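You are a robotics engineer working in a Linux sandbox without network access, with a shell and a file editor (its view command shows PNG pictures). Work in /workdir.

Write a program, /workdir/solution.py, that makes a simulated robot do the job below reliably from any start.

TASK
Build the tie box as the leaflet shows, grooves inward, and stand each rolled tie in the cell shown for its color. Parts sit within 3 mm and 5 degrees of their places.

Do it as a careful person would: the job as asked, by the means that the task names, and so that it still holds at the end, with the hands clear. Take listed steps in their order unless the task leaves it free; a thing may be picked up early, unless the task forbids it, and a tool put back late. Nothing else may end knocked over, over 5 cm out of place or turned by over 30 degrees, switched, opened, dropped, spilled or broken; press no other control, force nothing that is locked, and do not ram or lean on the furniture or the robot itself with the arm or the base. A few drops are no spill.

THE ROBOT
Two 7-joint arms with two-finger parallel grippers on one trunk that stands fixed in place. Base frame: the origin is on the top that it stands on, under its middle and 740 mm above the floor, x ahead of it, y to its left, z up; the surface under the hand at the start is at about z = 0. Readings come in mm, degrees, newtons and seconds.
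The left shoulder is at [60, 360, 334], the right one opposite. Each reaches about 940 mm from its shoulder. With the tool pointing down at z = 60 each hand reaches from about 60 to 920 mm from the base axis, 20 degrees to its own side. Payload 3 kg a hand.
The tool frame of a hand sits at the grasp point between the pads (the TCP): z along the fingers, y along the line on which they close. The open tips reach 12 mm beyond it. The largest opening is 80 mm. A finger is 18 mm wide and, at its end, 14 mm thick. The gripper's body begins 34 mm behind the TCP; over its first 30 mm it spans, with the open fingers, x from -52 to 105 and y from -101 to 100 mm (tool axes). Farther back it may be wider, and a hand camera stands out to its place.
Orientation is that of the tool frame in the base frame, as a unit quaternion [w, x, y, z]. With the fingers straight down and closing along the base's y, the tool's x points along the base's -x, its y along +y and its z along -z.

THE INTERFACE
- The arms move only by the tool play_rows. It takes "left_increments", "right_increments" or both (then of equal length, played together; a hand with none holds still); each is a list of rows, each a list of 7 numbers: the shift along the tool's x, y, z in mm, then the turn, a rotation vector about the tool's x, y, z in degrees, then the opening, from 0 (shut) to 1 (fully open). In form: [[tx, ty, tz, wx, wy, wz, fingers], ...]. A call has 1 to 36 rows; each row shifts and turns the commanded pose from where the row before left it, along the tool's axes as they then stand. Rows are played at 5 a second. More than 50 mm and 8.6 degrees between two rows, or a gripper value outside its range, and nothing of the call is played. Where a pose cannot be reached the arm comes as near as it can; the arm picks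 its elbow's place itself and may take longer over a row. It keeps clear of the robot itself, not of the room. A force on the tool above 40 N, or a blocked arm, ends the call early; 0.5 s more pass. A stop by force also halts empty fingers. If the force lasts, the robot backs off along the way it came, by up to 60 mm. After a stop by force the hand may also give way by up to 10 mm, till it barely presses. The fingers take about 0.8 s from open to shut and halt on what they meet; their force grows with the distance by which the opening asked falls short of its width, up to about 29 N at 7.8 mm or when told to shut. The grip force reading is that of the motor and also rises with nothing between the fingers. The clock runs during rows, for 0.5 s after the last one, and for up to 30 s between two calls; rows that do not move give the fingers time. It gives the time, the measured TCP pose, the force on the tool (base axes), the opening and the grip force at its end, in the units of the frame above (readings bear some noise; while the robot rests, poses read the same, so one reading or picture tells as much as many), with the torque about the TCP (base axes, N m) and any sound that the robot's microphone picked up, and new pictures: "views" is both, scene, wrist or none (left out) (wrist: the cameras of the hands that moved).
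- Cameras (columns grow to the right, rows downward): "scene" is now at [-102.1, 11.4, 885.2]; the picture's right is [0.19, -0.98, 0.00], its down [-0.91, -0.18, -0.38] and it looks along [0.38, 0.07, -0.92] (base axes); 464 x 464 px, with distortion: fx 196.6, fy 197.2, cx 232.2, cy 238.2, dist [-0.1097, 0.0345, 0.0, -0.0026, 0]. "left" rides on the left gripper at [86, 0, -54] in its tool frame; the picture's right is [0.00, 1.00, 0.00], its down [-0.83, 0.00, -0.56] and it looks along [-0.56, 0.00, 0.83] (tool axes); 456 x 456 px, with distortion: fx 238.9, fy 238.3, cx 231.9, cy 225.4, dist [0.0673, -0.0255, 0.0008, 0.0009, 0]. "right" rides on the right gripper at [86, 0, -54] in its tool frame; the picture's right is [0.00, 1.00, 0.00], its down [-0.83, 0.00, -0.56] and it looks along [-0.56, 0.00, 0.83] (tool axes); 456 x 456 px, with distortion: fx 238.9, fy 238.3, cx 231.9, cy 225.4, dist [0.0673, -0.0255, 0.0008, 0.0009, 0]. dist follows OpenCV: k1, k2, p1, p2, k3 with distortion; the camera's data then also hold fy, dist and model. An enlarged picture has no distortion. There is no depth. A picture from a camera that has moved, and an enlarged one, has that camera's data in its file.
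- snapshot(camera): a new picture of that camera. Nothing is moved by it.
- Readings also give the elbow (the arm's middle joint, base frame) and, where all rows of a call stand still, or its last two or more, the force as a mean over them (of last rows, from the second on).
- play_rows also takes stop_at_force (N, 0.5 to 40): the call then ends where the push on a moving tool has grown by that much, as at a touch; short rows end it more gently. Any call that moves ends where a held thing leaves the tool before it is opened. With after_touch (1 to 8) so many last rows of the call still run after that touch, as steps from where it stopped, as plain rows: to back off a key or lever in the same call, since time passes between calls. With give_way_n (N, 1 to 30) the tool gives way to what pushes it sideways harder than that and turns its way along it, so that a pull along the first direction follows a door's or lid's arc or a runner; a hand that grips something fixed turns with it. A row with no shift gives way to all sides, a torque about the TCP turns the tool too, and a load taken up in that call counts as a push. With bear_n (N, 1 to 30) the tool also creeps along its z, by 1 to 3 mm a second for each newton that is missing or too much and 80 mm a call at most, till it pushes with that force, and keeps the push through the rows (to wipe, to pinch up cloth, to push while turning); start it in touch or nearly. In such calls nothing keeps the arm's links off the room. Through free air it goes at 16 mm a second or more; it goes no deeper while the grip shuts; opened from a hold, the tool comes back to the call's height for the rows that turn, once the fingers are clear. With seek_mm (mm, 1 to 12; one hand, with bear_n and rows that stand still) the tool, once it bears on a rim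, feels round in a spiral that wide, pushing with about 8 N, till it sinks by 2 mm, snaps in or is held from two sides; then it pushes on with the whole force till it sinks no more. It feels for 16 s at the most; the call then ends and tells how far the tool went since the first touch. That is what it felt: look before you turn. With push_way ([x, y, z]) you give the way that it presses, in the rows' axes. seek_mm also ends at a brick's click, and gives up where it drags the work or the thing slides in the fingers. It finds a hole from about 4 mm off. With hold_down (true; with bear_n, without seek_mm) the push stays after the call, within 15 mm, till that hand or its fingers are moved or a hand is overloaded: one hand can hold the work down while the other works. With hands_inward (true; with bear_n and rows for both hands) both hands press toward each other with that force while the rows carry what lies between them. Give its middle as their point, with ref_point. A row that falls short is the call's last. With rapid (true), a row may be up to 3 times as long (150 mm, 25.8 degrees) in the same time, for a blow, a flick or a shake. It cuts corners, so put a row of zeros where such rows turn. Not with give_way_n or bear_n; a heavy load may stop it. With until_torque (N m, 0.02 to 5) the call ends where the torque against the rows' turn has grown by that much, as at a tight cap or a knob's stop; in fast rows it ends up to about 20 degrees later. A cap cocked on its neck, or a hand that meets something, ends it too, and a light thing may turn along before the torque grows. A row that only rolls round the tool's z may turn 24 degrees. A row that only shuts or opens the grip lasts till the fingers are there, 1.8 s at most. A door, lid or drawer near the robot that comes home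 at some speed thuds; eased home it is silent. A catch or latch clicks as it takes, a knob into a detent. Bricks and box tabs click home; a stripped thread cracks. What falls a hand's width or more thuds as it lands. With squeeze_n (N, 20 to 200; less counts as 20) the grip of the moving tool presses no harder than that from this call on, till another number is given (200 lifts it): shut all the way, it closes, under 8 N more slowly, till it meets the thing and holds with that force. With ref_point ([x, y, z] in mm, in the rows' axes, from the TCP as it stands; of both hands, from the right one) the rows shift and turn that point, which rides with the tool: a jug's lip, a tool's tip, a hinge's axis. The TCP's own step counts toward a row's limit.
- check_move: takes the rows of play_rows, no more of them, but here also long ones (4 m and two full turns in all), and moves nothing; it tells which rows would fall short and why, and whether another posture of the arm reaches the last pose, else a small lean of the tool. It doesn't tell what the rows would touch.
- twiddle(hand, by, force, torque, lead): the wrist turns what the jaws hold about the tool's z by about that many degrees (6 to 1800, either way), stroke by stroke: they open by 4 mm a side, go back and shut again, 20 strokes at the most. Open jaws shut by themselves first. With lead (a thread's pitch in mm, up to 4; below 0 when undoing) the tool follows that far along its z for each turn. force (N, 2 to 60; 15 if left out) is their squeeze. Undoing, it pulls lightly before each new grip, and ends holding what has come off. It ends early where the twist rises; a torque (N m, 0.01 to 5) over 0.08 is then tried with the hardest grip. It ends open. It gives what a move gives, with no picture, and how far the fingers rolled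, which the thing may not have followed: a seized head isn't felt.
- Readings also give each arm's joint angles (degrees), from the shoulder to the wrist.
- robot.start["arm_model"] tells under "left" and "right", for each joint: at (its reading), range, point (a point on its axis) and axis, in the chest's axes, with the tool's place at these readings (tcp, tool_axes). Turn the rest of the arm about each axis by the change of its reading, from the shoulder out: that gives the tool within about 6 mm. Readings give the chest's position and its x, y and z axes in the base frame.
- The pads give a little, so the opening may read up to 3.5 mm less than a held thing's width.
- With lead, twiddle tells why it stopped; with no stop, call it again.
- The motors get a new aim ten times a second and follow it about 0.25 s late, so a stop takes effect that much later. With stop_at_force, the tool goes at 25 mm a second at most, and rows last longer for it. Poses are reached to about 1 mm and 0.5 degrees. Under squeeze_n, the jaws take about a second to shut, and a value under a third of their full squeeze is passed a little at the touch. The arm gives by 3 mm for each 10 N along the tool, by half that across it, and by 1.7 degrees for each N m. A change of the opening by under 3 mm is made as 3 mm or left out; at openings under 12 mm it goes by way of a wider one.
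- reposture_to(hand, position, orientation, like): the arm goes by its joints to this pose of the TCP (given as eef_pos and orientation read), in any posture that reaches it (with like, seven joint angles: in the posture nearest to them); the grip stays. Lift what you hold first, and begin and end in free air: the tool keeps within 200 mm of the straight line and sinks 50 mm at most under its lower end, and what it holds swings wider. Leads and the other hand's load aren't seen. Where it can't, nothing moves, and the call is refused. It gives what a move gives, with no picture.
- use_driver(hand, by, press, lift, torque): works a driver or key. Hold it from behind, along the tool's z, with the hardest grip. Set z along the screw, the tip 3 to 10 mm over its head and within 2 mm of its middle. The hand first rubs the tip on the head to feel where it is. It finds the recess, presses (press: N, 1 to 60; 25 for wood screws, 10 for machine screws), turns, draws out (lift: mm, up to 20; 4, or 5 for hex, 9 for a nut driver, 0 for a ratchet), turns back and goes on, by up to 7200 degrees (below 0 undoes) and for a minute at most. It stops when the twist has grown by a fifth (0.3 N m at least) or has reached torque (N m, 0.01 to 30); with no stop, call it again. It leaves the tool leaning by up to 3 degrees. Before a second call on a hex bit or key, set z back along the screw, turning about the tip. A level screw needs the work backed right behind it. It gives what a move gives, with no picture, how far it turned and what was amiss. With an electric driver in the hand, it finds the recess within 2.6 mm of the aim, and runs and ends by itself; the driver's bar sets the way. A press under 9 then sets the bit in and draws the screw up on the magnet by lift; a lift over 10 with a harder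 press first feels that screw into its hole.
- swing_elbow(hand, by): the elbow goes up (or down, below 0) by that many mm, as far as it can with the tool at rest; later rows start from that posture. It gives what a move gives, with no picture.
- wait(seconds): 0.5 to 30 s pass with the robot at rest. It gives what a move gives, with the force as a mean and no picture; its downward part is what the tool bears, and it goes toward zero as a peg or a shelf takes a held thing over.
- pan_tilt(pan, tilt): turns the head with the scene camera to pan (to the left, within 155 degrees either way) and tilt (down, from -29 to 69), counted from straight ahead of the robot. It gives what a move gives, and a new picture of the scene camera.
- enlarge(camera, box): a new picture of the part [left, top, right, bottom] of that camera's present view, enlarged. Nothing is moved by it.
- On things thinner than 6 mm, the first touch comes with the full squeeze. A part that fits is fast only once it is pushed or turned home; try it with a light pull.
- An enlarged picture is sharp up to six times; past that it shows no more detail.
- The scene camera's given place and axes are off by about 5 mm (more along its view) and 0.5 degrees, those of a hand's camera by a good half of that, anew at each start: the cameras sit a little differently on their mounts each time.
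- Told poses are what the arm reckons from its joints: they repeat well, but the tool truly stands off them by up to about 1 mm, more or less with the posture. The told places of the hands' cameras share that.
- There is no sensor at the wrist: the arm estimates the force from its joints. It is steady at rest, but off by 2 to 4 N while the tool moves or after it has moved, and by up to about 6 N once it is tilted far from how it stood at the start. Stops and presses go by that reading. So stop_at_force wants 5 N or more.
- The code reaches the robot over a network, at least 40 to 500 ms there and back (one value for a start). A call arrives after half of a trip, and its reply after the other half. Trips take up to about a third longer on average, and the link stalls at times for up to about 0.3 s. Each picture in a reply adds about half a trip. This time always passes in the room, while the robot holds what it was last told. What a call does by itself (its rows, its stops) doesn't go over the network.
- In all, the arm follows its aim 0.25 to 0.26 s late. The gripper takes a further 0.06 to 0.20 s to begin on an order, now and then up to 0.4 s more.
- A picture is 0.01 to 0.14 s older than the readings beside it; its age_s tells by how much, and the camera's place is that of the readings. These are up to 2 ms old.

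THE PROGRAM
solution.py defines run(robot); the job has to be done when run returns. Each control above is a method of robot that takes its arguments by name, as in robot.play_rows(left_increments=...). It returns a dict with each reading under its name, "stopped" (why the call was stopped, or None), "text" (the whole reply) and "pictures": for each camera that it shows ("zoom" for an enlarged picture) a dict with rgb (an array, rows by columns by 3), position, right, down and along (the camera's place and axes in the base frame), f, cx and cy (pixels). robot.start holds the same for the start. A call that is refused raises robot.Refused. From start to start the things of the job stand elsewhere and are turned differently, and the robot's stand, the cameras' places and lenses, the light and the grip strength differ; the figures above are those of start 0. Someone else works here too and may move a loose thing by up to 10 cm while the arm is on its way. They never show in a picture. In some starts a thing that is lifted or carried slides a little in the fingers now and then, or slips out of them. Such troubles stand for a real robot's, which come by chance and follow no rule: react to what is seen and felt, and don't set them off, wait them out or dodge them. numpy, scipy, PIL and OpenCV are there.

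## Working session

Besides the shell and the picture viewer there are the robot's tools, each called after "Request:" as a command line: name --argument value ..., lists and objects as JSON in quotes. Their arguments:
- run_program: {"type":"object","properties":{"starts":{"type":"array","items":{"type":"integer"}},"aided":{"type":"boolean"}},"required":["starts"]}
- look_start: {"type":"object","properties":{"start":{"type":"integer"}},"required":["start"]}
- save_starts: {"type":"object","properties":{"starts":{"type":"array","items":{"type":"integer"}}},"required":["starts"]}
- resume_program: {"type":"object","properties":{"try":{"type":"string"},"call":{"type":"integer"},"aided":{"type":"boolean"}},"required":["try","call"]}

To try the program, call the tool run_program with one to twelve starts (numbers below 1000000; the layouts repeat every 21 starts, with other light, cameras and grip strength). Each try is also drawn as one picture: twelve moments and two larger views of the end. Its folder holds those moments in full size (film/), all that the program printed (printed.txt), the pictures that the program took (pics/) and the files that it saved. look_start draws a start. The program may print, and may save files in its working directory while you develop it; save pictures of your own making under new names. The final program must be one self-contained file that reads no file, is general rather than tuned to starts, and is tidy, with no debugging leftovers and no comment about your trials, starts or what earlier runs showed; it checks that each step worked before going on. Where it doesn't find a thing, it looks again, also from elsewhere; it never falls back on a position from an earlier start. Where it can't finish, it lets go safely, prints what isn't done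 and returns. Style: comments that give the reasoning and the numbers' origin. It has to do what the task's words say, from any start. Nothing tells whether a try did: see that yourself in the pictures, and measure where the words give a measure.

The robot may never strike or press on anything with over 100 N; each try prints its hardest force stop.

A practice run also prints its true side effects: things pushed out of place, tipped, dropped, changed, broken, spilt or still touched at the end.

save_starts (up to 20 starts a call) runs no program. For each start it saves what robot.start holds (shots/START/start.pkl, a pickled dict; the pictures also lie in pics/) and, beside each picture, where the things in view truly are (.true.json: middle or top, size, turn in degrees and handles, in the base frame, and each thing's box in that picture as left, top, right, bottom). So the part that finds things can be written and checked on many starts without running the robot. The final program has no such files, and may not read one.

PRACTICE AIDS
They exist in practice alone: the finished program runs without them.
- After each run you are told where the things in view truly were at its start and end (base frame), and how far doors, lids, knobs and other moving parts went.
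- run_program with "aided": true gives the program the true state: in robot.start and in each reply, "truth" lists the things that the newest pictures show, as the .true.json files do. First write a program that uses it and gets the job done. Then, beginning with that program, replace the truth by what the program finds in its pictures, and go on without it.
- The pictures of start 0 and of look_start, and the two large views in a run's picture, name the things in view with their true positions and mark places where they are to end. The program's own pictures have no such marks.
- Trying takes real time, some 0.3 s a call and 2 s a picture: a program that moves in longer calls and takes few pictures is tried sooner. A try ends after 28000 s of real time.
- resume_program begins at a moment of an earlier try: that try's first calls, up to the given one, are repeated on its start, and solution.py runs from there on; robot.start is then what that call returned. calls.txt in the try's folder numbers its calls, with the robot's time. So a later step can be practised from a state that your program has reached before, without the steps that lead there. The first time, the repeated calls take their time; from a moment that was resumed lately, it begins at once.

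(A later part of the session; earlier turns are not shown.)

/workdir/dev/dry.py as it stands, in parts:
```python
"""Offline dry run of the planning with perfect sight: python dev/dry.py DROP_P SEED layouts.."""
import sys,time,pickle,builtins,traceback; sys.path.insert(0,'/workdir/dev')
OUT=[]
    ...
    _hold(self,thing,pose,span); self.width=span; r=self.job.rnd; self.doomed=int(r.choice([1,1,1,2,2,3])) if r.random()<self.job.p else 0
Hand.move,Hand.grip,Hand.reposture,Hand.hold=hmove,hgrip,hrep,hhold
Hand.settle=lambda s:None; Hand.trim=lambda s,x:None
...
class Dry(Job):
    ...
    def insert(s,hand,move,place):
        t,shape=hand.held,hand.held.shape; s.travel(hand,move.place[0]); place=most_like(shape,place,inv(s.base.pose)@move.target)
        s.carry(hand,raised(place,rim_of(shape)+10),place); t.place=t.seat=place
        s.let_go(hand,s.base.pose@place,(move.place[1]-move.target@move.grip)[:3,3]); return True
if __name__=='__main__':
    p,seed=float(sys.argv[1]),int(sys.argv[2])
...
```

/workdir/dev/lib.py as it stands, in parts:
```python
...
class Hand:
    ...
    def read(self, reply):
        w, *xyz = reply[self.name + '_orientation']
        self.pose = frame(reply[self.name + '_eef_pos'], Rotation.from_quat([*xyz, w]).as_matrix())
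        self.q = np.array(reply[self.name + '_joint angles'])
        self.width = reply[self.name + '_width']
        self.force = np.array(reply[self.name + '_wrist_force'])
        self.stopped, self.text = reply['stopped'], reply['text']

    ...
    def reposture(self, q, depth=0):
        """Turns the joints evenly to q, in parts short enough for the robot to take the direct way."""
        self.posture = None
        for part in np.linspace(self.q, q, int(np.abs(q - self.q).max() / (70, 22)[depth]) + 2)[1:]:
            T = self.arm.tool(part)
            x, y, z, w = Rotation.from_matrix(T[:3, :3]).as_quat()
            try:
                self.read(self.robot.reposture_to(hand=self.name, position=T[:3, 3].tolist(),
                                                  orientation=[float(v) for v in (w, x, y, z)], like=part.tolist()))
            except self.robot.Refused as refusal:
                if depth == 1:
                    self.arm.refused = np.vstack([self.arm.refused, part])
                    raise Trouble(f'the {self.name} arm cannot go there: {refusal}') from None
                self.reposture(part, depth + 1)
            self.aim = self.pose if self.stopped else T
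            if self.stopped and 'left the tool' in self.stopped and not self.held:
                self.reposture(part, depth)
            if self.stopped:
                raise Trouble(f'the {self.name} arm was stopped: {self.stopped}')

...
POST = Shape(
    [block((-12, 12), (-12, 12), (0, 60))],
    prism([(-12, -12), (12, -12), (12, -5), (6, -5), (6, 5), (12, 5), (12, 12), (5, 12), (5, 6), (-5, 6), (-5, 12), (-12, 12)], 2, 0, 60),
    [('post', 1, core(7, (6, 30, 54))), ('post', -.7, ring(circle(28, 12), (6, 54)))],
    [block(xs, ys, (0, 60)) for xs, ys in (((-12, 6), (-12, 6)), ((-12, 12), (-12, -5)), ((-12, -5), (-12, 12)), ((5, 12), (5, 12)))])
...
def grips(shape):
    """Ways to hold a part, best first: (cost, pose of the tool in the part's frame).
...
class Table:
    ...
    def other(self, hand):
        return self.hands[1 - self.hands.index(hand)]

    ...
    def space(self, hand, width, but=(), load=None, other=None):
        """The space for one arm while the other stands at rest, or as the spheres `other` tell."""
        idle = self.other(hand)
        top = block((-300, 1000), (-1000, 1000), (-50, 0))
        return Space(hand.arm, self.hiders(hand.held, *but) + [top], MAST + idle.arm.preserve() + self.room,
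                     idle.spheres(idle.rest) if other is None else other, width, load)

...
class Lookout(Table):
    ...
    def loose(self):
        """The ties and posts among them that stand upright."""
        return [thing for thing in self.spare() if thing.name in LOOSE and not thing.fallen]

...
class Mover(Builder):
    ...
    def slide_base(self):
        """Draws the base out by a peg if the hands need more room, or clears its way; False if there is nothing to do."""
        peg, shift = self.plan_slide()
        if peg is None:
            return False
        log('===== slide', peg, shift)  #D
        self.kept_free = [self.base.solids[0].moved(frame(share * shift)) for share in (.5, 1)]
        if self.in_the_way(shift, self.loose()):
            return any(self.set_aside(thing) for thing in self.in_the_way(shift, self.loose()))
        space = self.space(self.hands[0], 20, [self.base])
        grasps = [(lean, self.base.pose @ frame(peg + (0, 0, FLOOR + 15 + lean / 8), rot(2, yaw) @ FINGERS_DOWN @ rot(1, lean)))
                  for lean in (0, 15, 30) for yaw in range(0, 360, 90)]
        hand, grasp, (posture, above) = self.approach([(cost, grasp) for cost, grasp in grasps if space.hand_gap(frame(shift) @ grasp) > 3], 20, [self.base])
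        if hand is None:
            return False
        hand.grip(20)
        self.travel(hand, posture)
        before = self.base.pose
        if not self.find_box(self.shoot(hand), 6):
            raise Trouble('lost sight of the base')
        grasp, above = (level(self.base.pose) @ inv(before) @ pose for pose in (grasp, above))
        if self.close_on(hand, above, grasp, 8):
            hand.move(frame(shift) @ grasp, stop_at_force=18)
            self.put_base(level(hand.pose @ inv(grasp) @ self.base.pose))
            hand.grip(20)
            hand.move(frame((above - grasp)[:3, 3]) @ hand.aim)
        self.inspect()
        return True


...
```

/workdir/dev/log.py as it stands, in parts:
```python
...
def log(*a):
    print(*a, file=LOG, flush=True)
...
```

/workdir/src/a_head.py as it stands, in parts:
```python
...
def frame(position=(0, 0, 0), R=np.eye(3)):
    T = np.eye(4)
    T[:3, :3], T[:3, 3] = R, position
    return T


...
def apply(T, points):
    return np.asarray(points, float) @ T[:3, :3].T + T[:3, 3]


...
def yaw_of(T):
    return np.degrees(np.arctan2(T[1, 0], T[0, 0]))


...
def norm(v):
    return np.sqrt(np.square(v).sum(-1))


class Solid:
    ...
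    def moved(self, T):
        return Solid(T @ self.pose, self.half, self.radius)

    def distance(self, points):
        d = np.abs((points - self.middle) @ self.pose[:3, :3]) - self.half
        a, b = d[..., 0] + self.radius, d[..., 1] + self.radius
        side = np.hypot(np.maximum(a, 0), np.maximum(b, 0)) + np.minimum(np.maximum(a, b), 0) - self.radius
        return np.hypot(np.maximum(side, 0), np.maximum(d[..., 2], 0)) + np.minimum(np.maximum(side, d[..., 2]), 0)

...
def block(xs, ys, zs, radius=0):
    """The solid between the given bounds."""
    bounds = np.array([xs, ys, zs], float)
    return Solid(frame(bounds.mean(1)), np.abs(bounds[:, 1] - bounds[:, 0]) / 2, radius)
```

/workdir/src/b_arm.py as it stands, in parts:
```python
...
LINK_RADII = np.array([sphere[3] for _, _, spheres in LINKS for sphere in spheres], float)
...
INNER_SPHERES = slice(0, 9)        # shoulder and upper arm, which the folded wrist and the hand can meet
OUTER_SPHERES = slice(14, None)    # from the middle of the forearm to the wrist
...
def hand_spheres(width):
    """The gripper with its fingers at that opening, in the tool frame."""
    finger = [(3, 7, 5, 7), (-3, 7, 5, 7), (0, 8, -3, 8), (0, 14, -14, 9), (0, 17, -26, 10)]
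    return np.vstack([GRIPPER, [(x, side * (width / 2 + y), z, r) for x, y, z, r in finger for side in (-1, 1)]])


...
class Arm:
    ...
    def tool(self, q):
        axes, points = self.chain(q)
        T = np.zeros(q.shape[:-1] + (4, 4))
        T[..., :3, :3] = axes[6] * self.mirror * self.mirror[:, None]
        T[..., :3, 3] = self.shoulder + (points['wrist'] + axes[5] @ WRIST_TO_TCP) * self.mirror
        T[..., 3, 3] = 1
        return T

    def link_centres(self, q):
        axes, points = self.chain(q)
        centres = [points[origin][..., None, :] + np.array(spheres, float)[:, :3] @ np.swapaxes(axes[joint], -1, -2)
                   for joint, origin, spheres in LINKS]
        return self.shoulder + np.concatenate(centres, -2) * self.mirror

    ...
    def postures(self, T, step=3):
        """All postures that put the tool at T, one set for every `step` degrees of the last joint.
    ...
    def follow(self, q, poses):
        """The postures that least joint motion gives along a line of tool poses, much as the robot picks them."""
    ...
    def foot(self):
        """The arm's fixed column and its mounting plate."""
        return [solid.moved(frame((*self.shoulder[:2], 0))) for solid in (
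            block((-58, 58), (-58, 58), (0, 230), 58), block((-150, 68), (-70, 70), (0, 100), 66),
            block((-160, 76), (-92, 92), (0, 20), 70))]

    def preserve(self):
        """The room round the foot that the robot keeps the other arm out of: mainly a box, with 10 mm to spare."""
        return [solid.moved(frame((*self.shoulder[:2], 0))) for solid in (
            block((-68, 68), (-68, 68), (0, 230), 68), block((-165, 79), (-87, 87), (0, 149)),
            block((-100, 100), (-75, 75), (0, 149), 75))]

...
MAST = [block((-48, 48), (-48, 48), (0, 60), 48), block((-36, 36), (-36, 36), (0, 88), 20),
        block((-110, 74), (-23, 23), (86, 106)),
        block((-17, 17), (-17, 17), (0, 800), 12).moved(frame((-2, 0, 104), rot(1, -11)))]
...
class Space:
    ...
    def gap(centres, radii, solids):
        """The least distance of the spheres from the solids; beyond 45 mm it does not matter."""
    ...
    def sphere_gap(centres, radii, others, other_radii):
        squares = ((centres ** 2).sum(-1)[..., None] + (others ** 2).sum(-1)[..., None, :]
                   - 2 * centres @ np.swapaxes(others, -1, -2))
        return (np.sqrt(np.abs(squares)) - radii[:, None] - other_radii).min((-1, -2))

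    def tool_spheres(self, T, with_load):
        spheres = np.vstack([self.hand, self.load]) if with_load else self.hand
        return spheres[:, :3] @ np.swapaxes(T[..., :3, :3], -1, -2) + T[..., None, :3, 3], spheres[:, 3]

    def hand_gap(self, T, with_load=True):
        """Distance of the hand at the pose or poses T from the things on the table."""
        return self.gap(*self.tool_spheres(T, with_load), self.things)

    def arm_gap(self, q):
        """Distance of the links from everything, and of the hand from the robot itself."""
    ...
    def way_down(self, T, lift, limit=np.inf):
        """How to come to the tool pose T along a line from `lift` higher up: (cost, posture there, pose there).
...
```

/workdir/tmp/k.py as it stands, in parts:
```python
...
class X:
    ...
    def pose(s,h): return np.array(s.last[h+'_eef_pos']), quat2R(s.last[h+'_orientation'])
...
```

View /workdir/tmp/m.png

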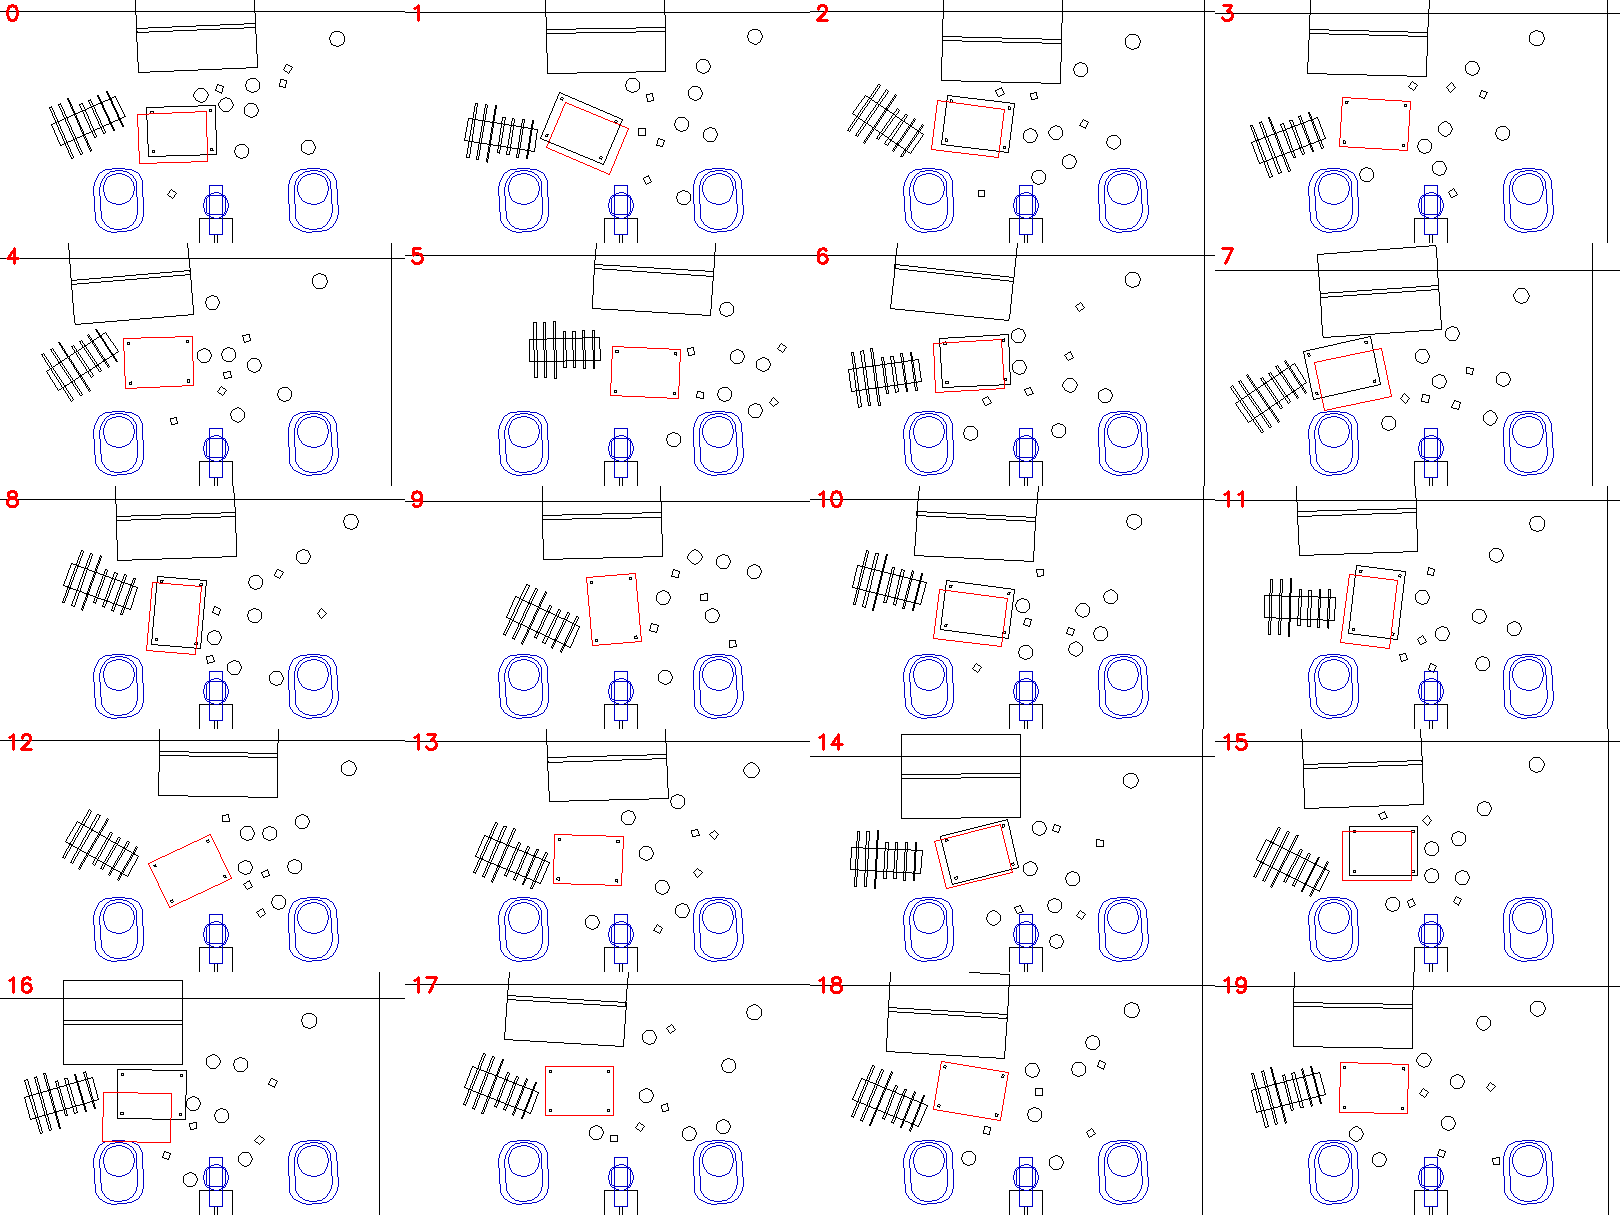

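```bash
cd /workdir && for r in runs/02[2-9]_* runs/030_*; do awk -v r=$(basename $r) '/===== slide/{s=$0;n=0;next} s&&/gripped/{g=1;next} s&&g&&/rows/&&!f{f=$0} s&&g&&/  box /{print r,s,"|",$0; print "      ",substr(f,1,110); s="";g=0;f=""} /=====/{s=""}' $r/log.txt 2>/dev/null; done | sed 's/===== slide//; s/z .*//' | cut -c1-170 | awk 'NR<=30'
```

```text
022_start22  [-108.5   73.     0. ] [35.4  22.6  -0.01] |   box 0.97 1948 [ 1.11 -0.1  -0.13 -0.04 -0.03 -0.22] 
       #72 t89 rows r 3 [394.1 217.1  33. ] F [ 0.2  2.5 -0.2] w 7.8 right joints allow a turn about the tool's 
022_start27  [108.5  73.    0. ] [ 18.17 -23.87   0.01] |   box 0.19 324 [ 4.96 -4.41  0.11  0.   -0.02  1.01] 
       #72 t112 rows r 2 [401.1  84.1  33.1] F [-4.8  3.5 -2.2] w 7.8 right joints allow a turn about the tool's 
022_start29  [-108.5   73.     0. ] [ 23.37 -18.81   0.  ] |   box 1.00 1684 [-0.66  1.06 -0.45  0.01 -0.01 -0.01] 
       #72 t108 rows l 2 [393.6  55.4  32.7] F [-0.8  2.3  2.4] w 7.8 left joints allow a turn about the tool's 
022_start31  [108.5  73.    0. ] [ 32.49 -26.61   0.  ] |   box 0.97 1600 [ 1.64 -0.64 -0.07  0.    0.    0.55] 
       #79 t117 rows r 3 [360.9  64.5  34.9] F [-0.3  1.  -1.2] w 7.9 right joints allow a turn about the tool's 
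022_start32  [108.5 -73.    0. ] [ 31.86 -27.37  -0.01] |   box 1.00 1856 [ 0.02  0.74 -0.12 -0.02  0.03  0.05] 
       #117 t156 rows l 3 [426.8 116.8  32.5] F [ 1.2  1.4 -0.2] w 7.9 left joints allow a turn about the tool's 
022_start35  [108.5  73.    0. ] [ 22.29 -20.08   0.01] |   box 0.93 1632 [ 0.17 -0.36 -0.24 -0.02 -0.02 -0.06] 
       #87 t108 rows l 2 [406.2  87.9  32.9] F [-1.3  2.4  0. ] w 7.7 left joints allow a turn about the tool's 
024_start22  [-108.5   73.     0. ] [35.42 22.57 -0.  ] |   box 0.97 1936 [ 2.7   0.46 -0.28 -0.03 -0.02 -0.2 ] 
       #72 t92 rows r 3 [393.6 217.6  32.8] F [-1.7  0.2  1.1] w 7.8 right joints allow a turn about the tool's 
024_start29  [-108.5   73.     0. ] [ 23.36 -18.82   0.  ] |   box 1.00 1696 [-0.26 -0.07 -0.33  0.01 -0.01 -0.06] 
       #72 t113 rows l 2 [393.3  55.2  32.6] F [-1.4  0.1 -0.4] w 7.8 left joints allow a turn about the tool's 
024_start32  [108.5 -73.    0. ] [ 31.82 -27.41  -0.01] |   box 1.00 1864 [-0.17  1.22  0.04 -0.01  0.03  0.18] 
       #78 t101 rows l 3 [427.8 116.2  32.8] F [ 0.7  0.4 -0.3] w 7.9 left joints allow a turn about the tool's 
026_start22  [-108.5   73.     0. ] [35.43 22.56 -0.01] |   box 0.96 1924 [ 1.83 -0.34  0.06 -0.04 -0.03 -0.23] 
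       #72 t91 rows r 3 [394.5 217.3  32.4] F [-1.5  0.6  1.6] T [-0.16 -0.03  0.12] w 7.8 right joints allow a turn 
026_start29  [-108.5   73.     0. ] [ 23.38 -18.8    0.  ] |   box 1.00 1700 [-0.12  0.38  0.11  0.01 -0.   -0.01] 
       #72 t109 rows l 2 [392.7  55.2  32.4] F [-1.  -0.6  0.1] T [ 0.09  0.01 -0.13] w 7.8 left joints allow a turn 
026_start32  [108.5 -73.    0. ] [ 31.85 -27.38  -0.01] |   box 1.00 1860 [-0.44  2.09 -0.23 -0.01  0.02  0.07] 
       #77 t96 rows l 3 [427.8 115.7  33.1] F [ 2.8 -2.  -0.4] T [0.04 0.36 0.06] w 7.9 left joints allow a turn abou
026_start35  [108.5  73.    0. ] [ 22.28 -20.09   0.01] |   box 0.92 1620 [ 0.58 -0.52 -0.08 -0.02 -0.02  0.02] 
       #88 t110 rows l 2 [387.7 104.   32.7] F [-0.3  0.1  1. ] T [-0.11 -0.21  0.1 ] w 7.7 left joints allow a turn 
026_start35  [108.5  73.    0. ] [ 22.24 -20.13   0.  ] |   box 0.93 1632 [ 0.62 -0.61 -0.04 -0.02 -0.02  0.15] 
       #101 t128 rows l 2 [409.6  83.5  33.2] F [-1.   2.6  0.6] T [-0.24 -0.17  0.08] w 7.7 left joints allow a turn
029_start22  [-108.5   73.     0. ] [35.42 22.57 -0.01] |   box 0.96 1920 [ 2.09  0.3   0.03 -0.04 -0.04 -0.19] 
       #72 t92 rows r 3 [393.4 217.7  32.7] F [-0.7  1.6  0.8] T [-0.3  -0.03  0.12] w 7.8 right joints allow a turn 
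```

```bash
cd /workdir && sed -n 94,130p runs/030_start37/log.txt | cut -c1-130; cat runs/030_start37/printed.txt | tail -3; ls runs/030_start37/film; python - <<'E'
from PIL import Image
im=Image.open('/workdir/runs/030_start37/film.png'); print(im.size)
E
```

```text
SNAP 85 advance
===== slide [-108.5  -73.     0. ] [ 83.3  -55.33   0.01]
#86 t117 rows r 2 [ 500.  -180.4  129. ] F [ 0.5 -0.7 -1.3] T [-0.03  0.18  0.01] w 20.5 right joints allow a turn about the tool'
#87 t119 rep r [ 361. -132.  115.] [ 30.  -1.   8. 160.   1.  20.  -3.] OFF 7.9 
#88 t121 rep r [310. -40. 102.] [ 38.   5.  14. 155.  -3.  20.  36.] OFF 5.8 
#89 t123 rep r [291. 181.  88.] [ 68.  28.  -2. 119.   1.  33.  68.]  
#91 pic right [0, 0, 456, 456]
  box 0.97 1060 [ 0.55 -0.25 -0.02 -0.02 -0.07  0.03] z -0.22 tilt 0.05
#92 t125 rows r 1 [291.6 181.4  87.7] F [ 1.1 -1.5 -0.5] T [0.2  0.16 0.08] w 20.5 right joints allow a turn about the tool's z of
#93 t128 rows r 3 [291.8 181.6  33.3] F [ 0.5 -0.3  1.8] T [0.1  0.11 0.17] w 20.5 right joints allow a turn about the tool's z of
#94 t130 rows r 2 [291.7 181.7  33.4] F [ 0.4 -0.1  1.5] T [0.12 0.15 0.17] w 8.0 right joints allow a turn about the tool's z of:
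gripped 8.0 [ 0.01  0.24 -0.4   0.12  0.11 -0.01] [ 0.4 -0.1  1.5]
#95 t134 rows r 6 [374.7 125.8  32.6] F [-1.7  1.  -0.2] T [-0.03  0.23  0.25] w 8.0 right joints allow a turn about the tool's z 
#96 t135 rows r 2 [374.7 125.8  32.6] F [-0.8 -1.  -0.9] T [0.12 0.03 0.19] w 19.8 right joints allow a turn about the tool's z of
#97 t137 rows r 3 [374.7 125.8  88.2] F [ 0.2 -1.3 -2.1] T [0.12 0.02 0.13] w 19.8 right joints allow a turn about the tool's z of
#98 t139 rep r [357. 205. 234.] [ 56.  22.   1. 104.  25.  58.  73.]  
#100 pic right [49, 0, 407, 358]
  box 1.00 1688 [-1.    7.62  0.27  0.02 -0.01  0.63] z 0.27 tilt 0.02
SNAP 100 advance
===== slide [-108.5  -73.     0. ] [ 16.47 -25.07   0.  ]
#101 t142 rows r 2 [356.8 205.4 233.9] F [ 0.2 -0.1 -0.5] T [0.   0.03 0.09] w 19.8 right joints allow a turn about the tool's z o
#102 t144 rep r [383. 167. 174.] [ 56.  23.   2. 111.   5.  46.  18.]  
#103 t146 rep r [390. 142. 130.] [ 54.  25.   4. 118. -16.  36. -36.] OFF 2.8 
#104 t148 rep r [368. 126.  90.] [ 57.  26.   1. 125. -32.  25. -93.]  
#106 pic right [0, 0, 456, 456]
  box 0.80 576 [ 0.17 -0.53  0.13  0.    0.03 -0.15] z 0.13 tilt 0.03
#107 t150 rows r 1 [368.2 125.5  90.4] F [2.8 0.1 1.3] T [0.05 0.34 0.01] w 19.8 right joints allow a turn about the tool's z of: 
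#108 t153 rows r 3 [368.1 125.9  34.7] F [ 1.3 -0.3  0.4] T [0.   0.14 0.28] w 19.8 right joints allow a turn about the tool's z o
#109 t155 rows r 2 [368.1 125.8  34.7] F [ 1.5 -0.5  0.7] T [-0.01  0.26  0.31] w 8.0 right joints allow a turn about the tool's z
gripped 8.0 [-0.38 -0.14  0.08 -0.11 -0.07 -0.1 ] [ 1.5 -0.5  0.7]
#110 t156 rows r 2 [384.  101.5  34.6] F [-2.1  0.9  0.1] T [0.18 0.13 0.18] w 8.0 right joints allow a turn about the tool's z of
#111 t158 rows r 2 [385.4 100.9  34.6] F [ 0.1  0.3 -0.1] T [-0.08  0.06  0.17] w 19.8 right joints allow a turn about the tool's 
#112 t159 rows r 3 [385.3 100.8  89.8] F [ 1.6 -1.1  0.2] T [0.18 0.17 0.06] w 19.8 right joints allow a turn about the tool's z o
#113 t161 rep r [259. 180. 234.] [  69.    7.    2.  130.  -29.   30. -115.] OFF 2.1 
#115 pic right [53, 0, 414, 361]
  box 1.00 1672 [-1.16  1.32  0.17  0.01  0.04  0.03] z 0.17 tilt 0.04
SNAP 115 advance
Giving up: no part has gone in for a long time.  Not done: 1 x long wall, 2 x short wall, 1 x long divider, 2 x cross divider, 1 x green tie, 1 x purple tie, 1 x white tie, 1 x red tie, 1 x blue tie, 1 x yellow tie.
00_0s.png
01_38s.png
02_85s.png
03_124s.png
04_179s.png
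05_254s.png
06_402s.png
07_552s.png
08_692s.png
09_819s.png
10_1009s.png
11_1150s.png
(1280, 1000)
```

```bash
cd /workdir && cat > tmp/u4.py <<'E'
import sys,glob; sys.path.insert(0,'/workdir/dev')
from dry import *
j=Dry(0); H={h.name[0]:h for h in j.hands}
def parts(h,q):
    sp=j.space(h,38); arm=h.arm; links=arm.link_centres(q); hand,hr=sp.tool_spheres(arm.tool(q),False)
    outer=links[OUTER_SPHERES]; o=j.other(h)
    big=lambda c,r,S:min((s.distance(c)-r).min() for s in S)
    return dict(hfoot=big(hand,hr,arm.foot()),lfoot=big(outer,LINK_RADII[OUTER_SPHERES],arm.foot()),hpres=big(hand,hr,arm.preserve()),lpres=big(outer,LINK_RADII[OUTER_SPHERES],arm.preserve()),
      linner=sp.sphere_gap(outer,LINK_RADII[OUTER_SPHERES],links[INNER_SPHERES],LINK_RADII[INNER_SPHERES]),hinner=sp.sphere_gap(hand,hr,links[INNER_SPHERES],LINK_RADII[INNER_SPHERES]),
      hfore=sp.sphere_gap(hand,hr,links[12:17],LINK_RADII[12:17]),hmast=big(hand,hr,MAST),lmast=big(links[5:],LINK_RADII[5:],MAST),hoth=big(hand,hr,o.arm.preserve()),loth=big(links[5:],LINK_RADII[5:],o.arm.preserve()))
num=lambda s:np.array([float(x) for x in re.findall(r'-?\d+\.?\d*',s)])
bad,good=[],[]
for f in sorted(glob.glob('runs/0[23]*/log.txt')):
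    last=None
    lines=open(f).read().split('\n')
    for i,l in enumerate(lines):
        m=re.match(r'#\d+ t\d+ rep (\w) (\[.*?\]) (\[.*?\])',l)
        if m: last=m[1]; good.append((m[1],num(m[3])))
        if 'REFUSED' in l and 'reposture' in l:
            t=next((x for x in lines[i:i+14] if 'arm cannot go there:' in x and 'Trouble: the' in x),None)
            hn=t.split('the ')[1][0] if t else last
            bad.append((f[5:-8],hn,num(l[l.rindex('['):]),l.split('REFUSED')[1][:22],bool(t)))
if __name__=='__main__':
    print(len(good),len(bad)); keys=list(parts(H['l'],good[0][1])); print(keys); seen=set()
    for r,h,q,why,t in bad:
        k=(h,*q.round(-1))
        if k in seen: continue
        seen.add(k); print(r[:3],r[9:],h,q.round().astype(int).tolist(),[min(int(v),99) for v in parts(H[h],q).values()],why[:12],int(t))
    G=np.array([list(parts(H[h],q).values()) for h,q in good[::2]])
    print('good lows'); print(np.sort(G,0)[[0,2,5,12,30]].round())
E
OMP_NUM_THREADS=1 python tmp/u4.py
```

```text
7439 36
['hfoot', 'lfoot', 'hpres', 'lpres', 'linner', 'hinner', 'hfore', 'hmast', 'lmast', 'hoth', 'loth']
020 21 l [-61, -25, 68, 149, -104, -13, -20] [99, 99, 99, 99, 98, 99, 77, 99, 99, 99, 99]  it found no 0
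020 22 l [-46, -14, 79, 158, -149, -28, 67] [71, 99, 29, 99, 55, 37, 68, 99, 99, 99, 99]  it found no 0
020 22 l [-44, 0, 60, 149, 101, 3, -104] [99, 99, 99, 99, 99, 99, 86, 99, 99, 99, 99]  it found no 0
020 27 r [7, -1, 35, 145, -44, 29, -104] [99, 99, 99, 99, 99, 99, 95, 99, 99, 99, 99]  it found no 0
020 32 l [91, -10, -13, 107, -49, 100, -28] [99, 99, 99, 99, 99, 99, 64, 99, 99, 99, 99]  it found no 1
020 32 l [95, -4, 7, 106, -58, 107, -26] [99, 99, 99, 99, 99, 99, 61, 95, -21, 99, 99]  it found no 1
020 32 l [74, -31, -3, 108, -40, 127, -25] [99, 99, 99, 99, 99, 99, 46, 99, 99, 99, 99]  it found no 1
020 32 l [95, -35, 16, 100, -42, 135, -23] [99, 99, 99, 99, 99, 99, 41, 99, 42, 99, 99]  it found no 1
020 35 l [-19, -10, 1, 137, -88, 20, -73] [99, 99, 99, 99, 99, 99, 83, 99, 99, 99, 99]  it found no 0
020 36 l [68, -25, -46, 152, -88, 11, 78] [99, 99, 99, 99, 97, 99, 89, 99, 99, 99, 99]  it found no 0
020 36 l [-108, -1, 59, 158, -86, 7, -117] [99, 99, 99, 99, 56, 99, 88, 99, 99, 99, 99]  it found no 0
020 36 l [-12, -29, 53, 153, 104, 12, -52] [99, 99, 99, 99, 99, 99, 79, 99, 99, 99, 99]  it found no 0
022 22 l [20, -5, -36, 161, -102, -2, -74] [99, 99, 99, 99, 62, 99, 82, 99, 99, 99, 99]  it found no 0
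022 22 l [-44, 6, 77, 152, 85, -5, -72] [99, 99, 99, 99, 99, 99, 80, 99, 99, 99, 99]  it found no 0
022 22 l [-10, -19, 9, 171, -69, 27, -70] [99, 99, 99, 94, 37, 99, 81, 99, 99, 99, 99]  it found no 0
022 27 l [14, -28, -29, 169, 59, 16, -3] [99, 99, 99, 99, 98, 99, 91, 99, 99, 99, 99]  it found no 0
022 34 l [-20, 15, 54, 145, 77, -5, -59] [99, 99, 99, 99, 99, 99, 76, 99, 99, 99, 99]  it found no 0
022 35 l [-90, -25, 55, 151, -145, -30, -32] [99, 99, 99, 99, 99, 99, 65, 99, 99, 99, 99]  it found no 0
022 35 l [32, 8, 85, 53, -15, 111, 24] [99, 99, 99, 99, 99, 99, 79, 42, 20, 99, 99]  it found no 1
026 22 r [98, -49, 35, 106, -4, 81, 34] [99, 99, 99, 99, 99, 99, 93, 99, 99, 99, 99]  it found no 0
026 35 l [20, 27, 77, 123, -22, 89, 13] [99, 99, 99, 99, 99, 99, 90, 40, 36, 99, 99]  it found no 1
029 35 l [-59, -19, 16, 130, 129, 2, -10] [99, 99, 99, 99, 99, 99, 85, 99, 99, 99, 99]  it found no 0
029 35 r [146, -3, 37, 121, 82, -2, -32] [99, 99, 99, 99, 99, 99, 78, 99, 99, 99, 99]  it found no 0
030 23 l [66, -17, -66, 160, -99, 15, -112] [99, 99, 99, 99, 39, 99, 91, 99, 99, 99, 99]  it found no 0
030 30 r [105, 46, -92, 156, 25, 95, -32] [99, 99, 67, 99, 99, 48, 64, 99, 94, 99, 99]  it found no 1
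030 40 r [-16, 49, 88, 169, -45, 86, 37] [31, 99, 16, 99, 19, 15, 91, 89, 23, 99, 99]  it found no 1
030 40 r [-14, 35, 73, 163, -37, 85, 31] [26, 99, 0, 99, 55, 35, 91, 96, 77, 99, 99]  it found no 1
good lows
[[ 46.  80.  14.  71.  23.  28.  24.   8.  18.  16.  55.]
 [ 52.  94.  19.  85.  27.  45.  40.  18.  18.  17.  71.]
 [ 59. 100.  28.  91.  33.  50.  48.  21.  23.  23.  81.]
 [ 81. 109.  46. 101.  41.  55.  62.  23.  28.  29.  87.]
 [ 98. 127.  71. 118.  53.  73.  67.  33.  34.  36. 100.]]
```

```bash
cd /workdir && cat > tmp/u5.py <<'E'
import sys,glob; sys.path.insert(0,'/workdir/dev')
from dry import *
j=Dry(19); p=[t for t in j.loose() if norm(t.spot-(59,-242))<5][0]; h=j.hands[0]
sp=j.space(h,38,[p])
for c,g in grips(POST):
    T=p.pose@g; hg=sp.hand_gap(T[None]).min(); c_,r_=sp.tool_spheres(T[None],False)
    b=[int(sp.gap(c_,r_,[s]).min()) for s in j.hands[1].arm.preserve()]
    q=h.arm.postures(T); ag=sp.arm_gap(q).max() if len(q) else -99
    if min(b)>-15: print(f'y{yaw_of(g):.0f} l{np.degrees(np.arcsin(g[2,0])):.0f} h{hg:.0f} b{b} a{ag:.0f} c{sp.way_down(T,55)[0]:.0f}',T[:3,0].round(1),T[:3,2].round(1))
E
OMP_NUM_THREADS=1 python tmp/u5.py; grep -h -B3 -A3 "short by" runs/030_start40/calls.txt | head -5 | cut -c1-600; grep -c "" runs/030_start40/calls.txt; grep -h "short by" runs/02[5-9]*/log.txt runs/030*/log.txt | grep -o "rows . .*\] F\|(row [0-9]*: [^;]*" | paste - - | sort | uniq -c | head -20
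```

```text
y90 l-10 h40 b[5, -13, -1] a-16 cinf [-0.1  1.  -0.2] [ 0.  -0.2 -1. ]
y90 l-18 h40 b[14, -4, 7] a1 cinf [-0.1  0.9 -0.3] [ 0.  -0.3 -1. ]
y-90 l40 h42 b[1, -4, 0] a2 cinf [ 0.1 -0.8  0.6] [ 0.1 -0.6 -0.8]
y-90 l50 h43 b[20, 8, 18] a15 cinf [ 0.1 -0.6  0.8] [ 0.1 -0.8 -0.6]
214
      1 rows l 3 [  38.7 -225.7   93.3] F	(row 2: the arm would meet the robot's body
      1 rows l 3 [  49.  -225.3   93.8] F	(row 2: the arm would meet the robot's body
      1 rows l 3 [  49.2 -224.7   94.6] F	(row 2: the arm would meet the robot's body
      1 rows l 3 [  50.1 -219.    88.5] F	(row 3: the arm would meet the robot's body
      1 rows l 3 [  50.3 -219.3   90.9] F	(row 2: the arm would meet the robot's body
      1 rows l 4 [  44.6 -221.1   86.1] F	(row 3: the arm would meet the robot's body
      6 rows r 1 [  59.1 -242.1  116.6] F	(row 1: the arm would meet the robot's body
      1 rows r 2 [  59.  -242.1  116.6] F	(row 2: the arm would meet the robot's body
      1 rows r 2 [  59.1 -242.1  116.6] F	(row 1: the arm would meet the robot's body
      1 rows r 3 [  58.7 -242.2   99.6] F	(row 1: the arm would meet the robot's body
```

```bash
cd /workdir && cat > tmp/u6.py <<'E'
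import sys,glob; sys.path[:0]=['/workdir/dev','/workdir/tmp']
from u4 import *
print(list(parts(H['l'],good[0][1])))
for f in sorted(glob.glob('runs/02[5-9]*/log.txt')+glob.glob('runs/03*/log.txt')):
    q={}; seen=set()
    for l in open(f):
        m=re.match(r'#\d+ t\d+ rep (\w) (\[.*?\]) (\[.*?\])(.*)',l)
        if m:
            q[m[1]]=num(m[3])
            if 'blocked' in l: print(f[5:-8],'BLOCKED',m[1],q[m[1]].astype(int).tolist(),[min(int(v),99) for v in parts(H[m[1]],q[m[1]]).values()],m[2])
        m=re.match(r'#\d+ t\d+ rows (\w) \d+ (\[.*?\])',l)
        if m and m[1] in q:
            h=H[m[1]]; T=h.arm.tool(q[m[1]]); T[:3,3]=num(m[2]); qq=h.arm.follow(q[m[1]],[T])[0]
            if np.isfinite(qq).all(): q[m[1]]=qq
            if ("robot's body" in l) and m[2] not in seen: seen.add(m[2]); print(f[5:-8],m[1],q[m[1]].astype(int).tolist(),[min(int(v),99) for v in parts(h,q[m[1]]).values()],m[2])
E
OMP_NUM_THREADS=1 python tmp/u6.py
```

```text
['hfoot', 'lfoot', 'hpres', 'lpres', 'linner', 'hinner', 'hfore', 'hmast', 'lmast', 'hoth', 'loth']
026_start29 l [70, 27, 16, 126, -50, 14, 56] [99, 99, 99, 99, 99, 99, 91, 74, 21, 12, 71] [  49.  -225.3   93.8]
026_start29 l [54, 30, 29, 128, -45, 10, 17] [99, 99, 99, 99, 99, 99, 89, 75, 29, 17, 75] [  50.3 -219.3   90.9]
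029_start22 l [53, 32, 33, 125, -58, 16, 45] [99, 99, 99, 99, 99, 99, 91, 74, 33, 13, 71] [  38.7 -225.7   93.3]
029_start22 l [56, 37, 20, 131, -50, -22, -177] [99, 99, 99, 99, 99, 99, 72, 79, 32, 20, 99] [  44.6 -221.1   86.1]
029_start29 l [69, 27, 17, 126, -50, 13, 57] [99, 99, 99, 99, 99, 99, 90, 74, 22, 13, 72] [  49.2 -224.7   94.6]
029_start29 l [54, 31, 30, 128, -44, 10, 16] [99, 99, 99, 99, 99, 99, 89, 75, 29, 17, 75] [  50.1 -219.    88.5]
030_start23 BLOCKED l [-102, 5, 40, 167, -108, -24, -154] [99, 80, 89, 70, 41, 71, 71, 99, 99, 99, 99] [301. 441. 137.]
030_start39 l [27, 11, -50, 163, -139, -12, -85] [86, 99, 53, 84, 56, 96, 78, 99, 99, 99, 99] [261.3 395.6  65.1]
030_start40 r [38, 14, 62, 164, 156, -28, 28] [24, 66, 4, 56, 33, 39, 67, 92, 43, 99, 99] [  58.7 -242.2   99.6]
030_start40 r [28, 9, 69, 164, 164, -31, 17] [24, 71, 14, 62, 22, 31, 66, 99, 43, 99, 99] [  59.  -242.1  116.6]
030_start40 r [28, 9, 69, 164, 164, -31, 17] [24, 71, 14, 62, 22, 31, 66, 99, 43, 99, 99] [  59.1 -242.1  116.6]
```

```bash
cd /workdir && cat > tmp/u7.py <<'E'
import sys,glob; sys.path[:0]=['/workdir/dev','/workdir/tmp']
from u4 import *
res=[]
for f in sorted(glob.glob('runs/02[5-9]*/log.txt')+glob.glob('runs/03*/log.txt')):
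    q={}; w={'l':80,'r':80}
    for l in open(f):
        m=re.match(r'#\d+ t\d+ rep (\w) (\[.*?\]) (\[.*?\])(.*)',l)
        if m: q[m[1]]=num(m[3]); stop=False
        else:
            m=re.match(r'#\d+ t\d+ rows (\w) \d+ (\[.*?\]).* w ([\d.]+)',l)
            if not(m and m[1] in q): continue
            h=H[m[1]]; T=h.arm.tool(q[m[1]]); T[:3,3]=num(m[2]); w[m[1]]=float(m[3]); stop="robot's body" in l
            if min(norm(T[:2,3]-(60,360)),norm(T[:2,3]-(60,-360)))>220: continue
            qq=h.arm.follow(q[m[1]],[T])[0]
            if np.isfinite(qq).all(): q[m[1]]=qq
        h=H[m[1]]; T=h.arm.tool(q[m[1]]); S=hand_spheres(w[m[1]]); P=apply(T,S[:,:3])
        for o in j.hands:
            if norm(T[:2,3]-o.arm.shoulder[:2])<230:
                B=block((-154,72),(-94,94),(0,140)).moved(frame((*o.arm.shoulder[:2],0))); d=B.distance(P)-S[:,3]; i=d.argmin()
                C=block((-58,58),(-58,58),(0,230),58).moved(frame((*o.arm.shoulder[:2],0)))
                res.append((round(d[i]),'own' if o is h else 'oth','STOP' if stop else 'ok',f[5:8]+f[14:16],S[i].round().astype(int).tolist(),((P[i]-o.arm.shoulder*(1,1,0))).round().astype(int).tolist(),round((C.distance(P)-S[:,3]).min())))
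seen=set()
for r in sorted(res):
    k=(r[0]//2,r[1],r[2],tuple(r[4]))
    if k not in seen and (r[0]<24 or r[2]=='STOP'): seen.add(k); print(*r)
E
OMP_NUM_THREADS=1 python tmp/u7.py
```

```text
3 oth ok 02635 [0, -80, -56, 22] [77, -119, 124] 57
7 oth ok 03039 [-43, 9, -52, 10] [89, 99, 115] 65
8 oth ok 02935 [93, 0, -63, 18] [-20, 116, 155] 42
8 oth ok 03028 [-43, 9, -52, 10] [62, 112, 131] 52
8 own ok 03040 [-3, -26, 5, 7] [-26, 109, 104] 23
9 own STOP 03040 [-3, -26, 5, 7] [-27, 110, 96] 25
10 oth ok 02635 [93, 0, -63, 18] [-21, 118, 155] 44
10 own ok 02629 [3, -40, 5, 7] [25, 111, 125] 44
10 own ok 03040 [-3, -26, 5, 7] [-26, 111, 104] 26
12 oth STOP 02629 [-43, -9, -52, 10] [-14, 108, 156] 41
12 oth ok 02935 [0, -80, -56, 22] [78, -128, 135] 57
13 oth STOP 02922 [3, -40, 5, 7] [16, 114, 84] 40
13 oth STOP 02929 [-43, 9, -52, 10] [-8, 115, 151] 47
13 oth ok 02922 [3, -40, 5, 7] [17, 114, 123] 40
14 oth STOP 02629 [-43, 9, -52, 10] [-8, 114, 154] 47
19 oth ok 02629 [-3, -40, 5, 7] [-48, 120, 121] 41
19 oth ok 02635 [0, -80, -56, 22] [88, 125, 162] 40
19 oth ok 03039 [-43, 9, -52, 10] [2, -123, 130] 55
19 own ok 02629 [3, -40, 5, 7] [26, 120, 70] 52
20 oth ok 02629 [-3, -40, 5, 7] [-49, 121, 119] 42
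20 oth ok 02922 [93, 0, -63, 18] [-23, 97, 178] 23
21 oth ok 02635 [0, -80, -56, 22] [89, 130, 158] 44
21 own ok 02629 [3, -32, 5, 7] [19, 122, 70] 52
21 own ok 03040 [3, 26, 5, 7] [100, 88, 103] 68
22 oth ok 02635 [0, -80, -56, 22] [90, 129, 158] 44
23 oth ok 02629 [-3, -40, 5, 7] [-41, 124, 119] 44
23 own ok 02929 [3, -40, 5, 7] [27, 124, 125] 52
75 own STOP 03039 [-40, 0, -68, 17] [164, 50, 133] 93
```

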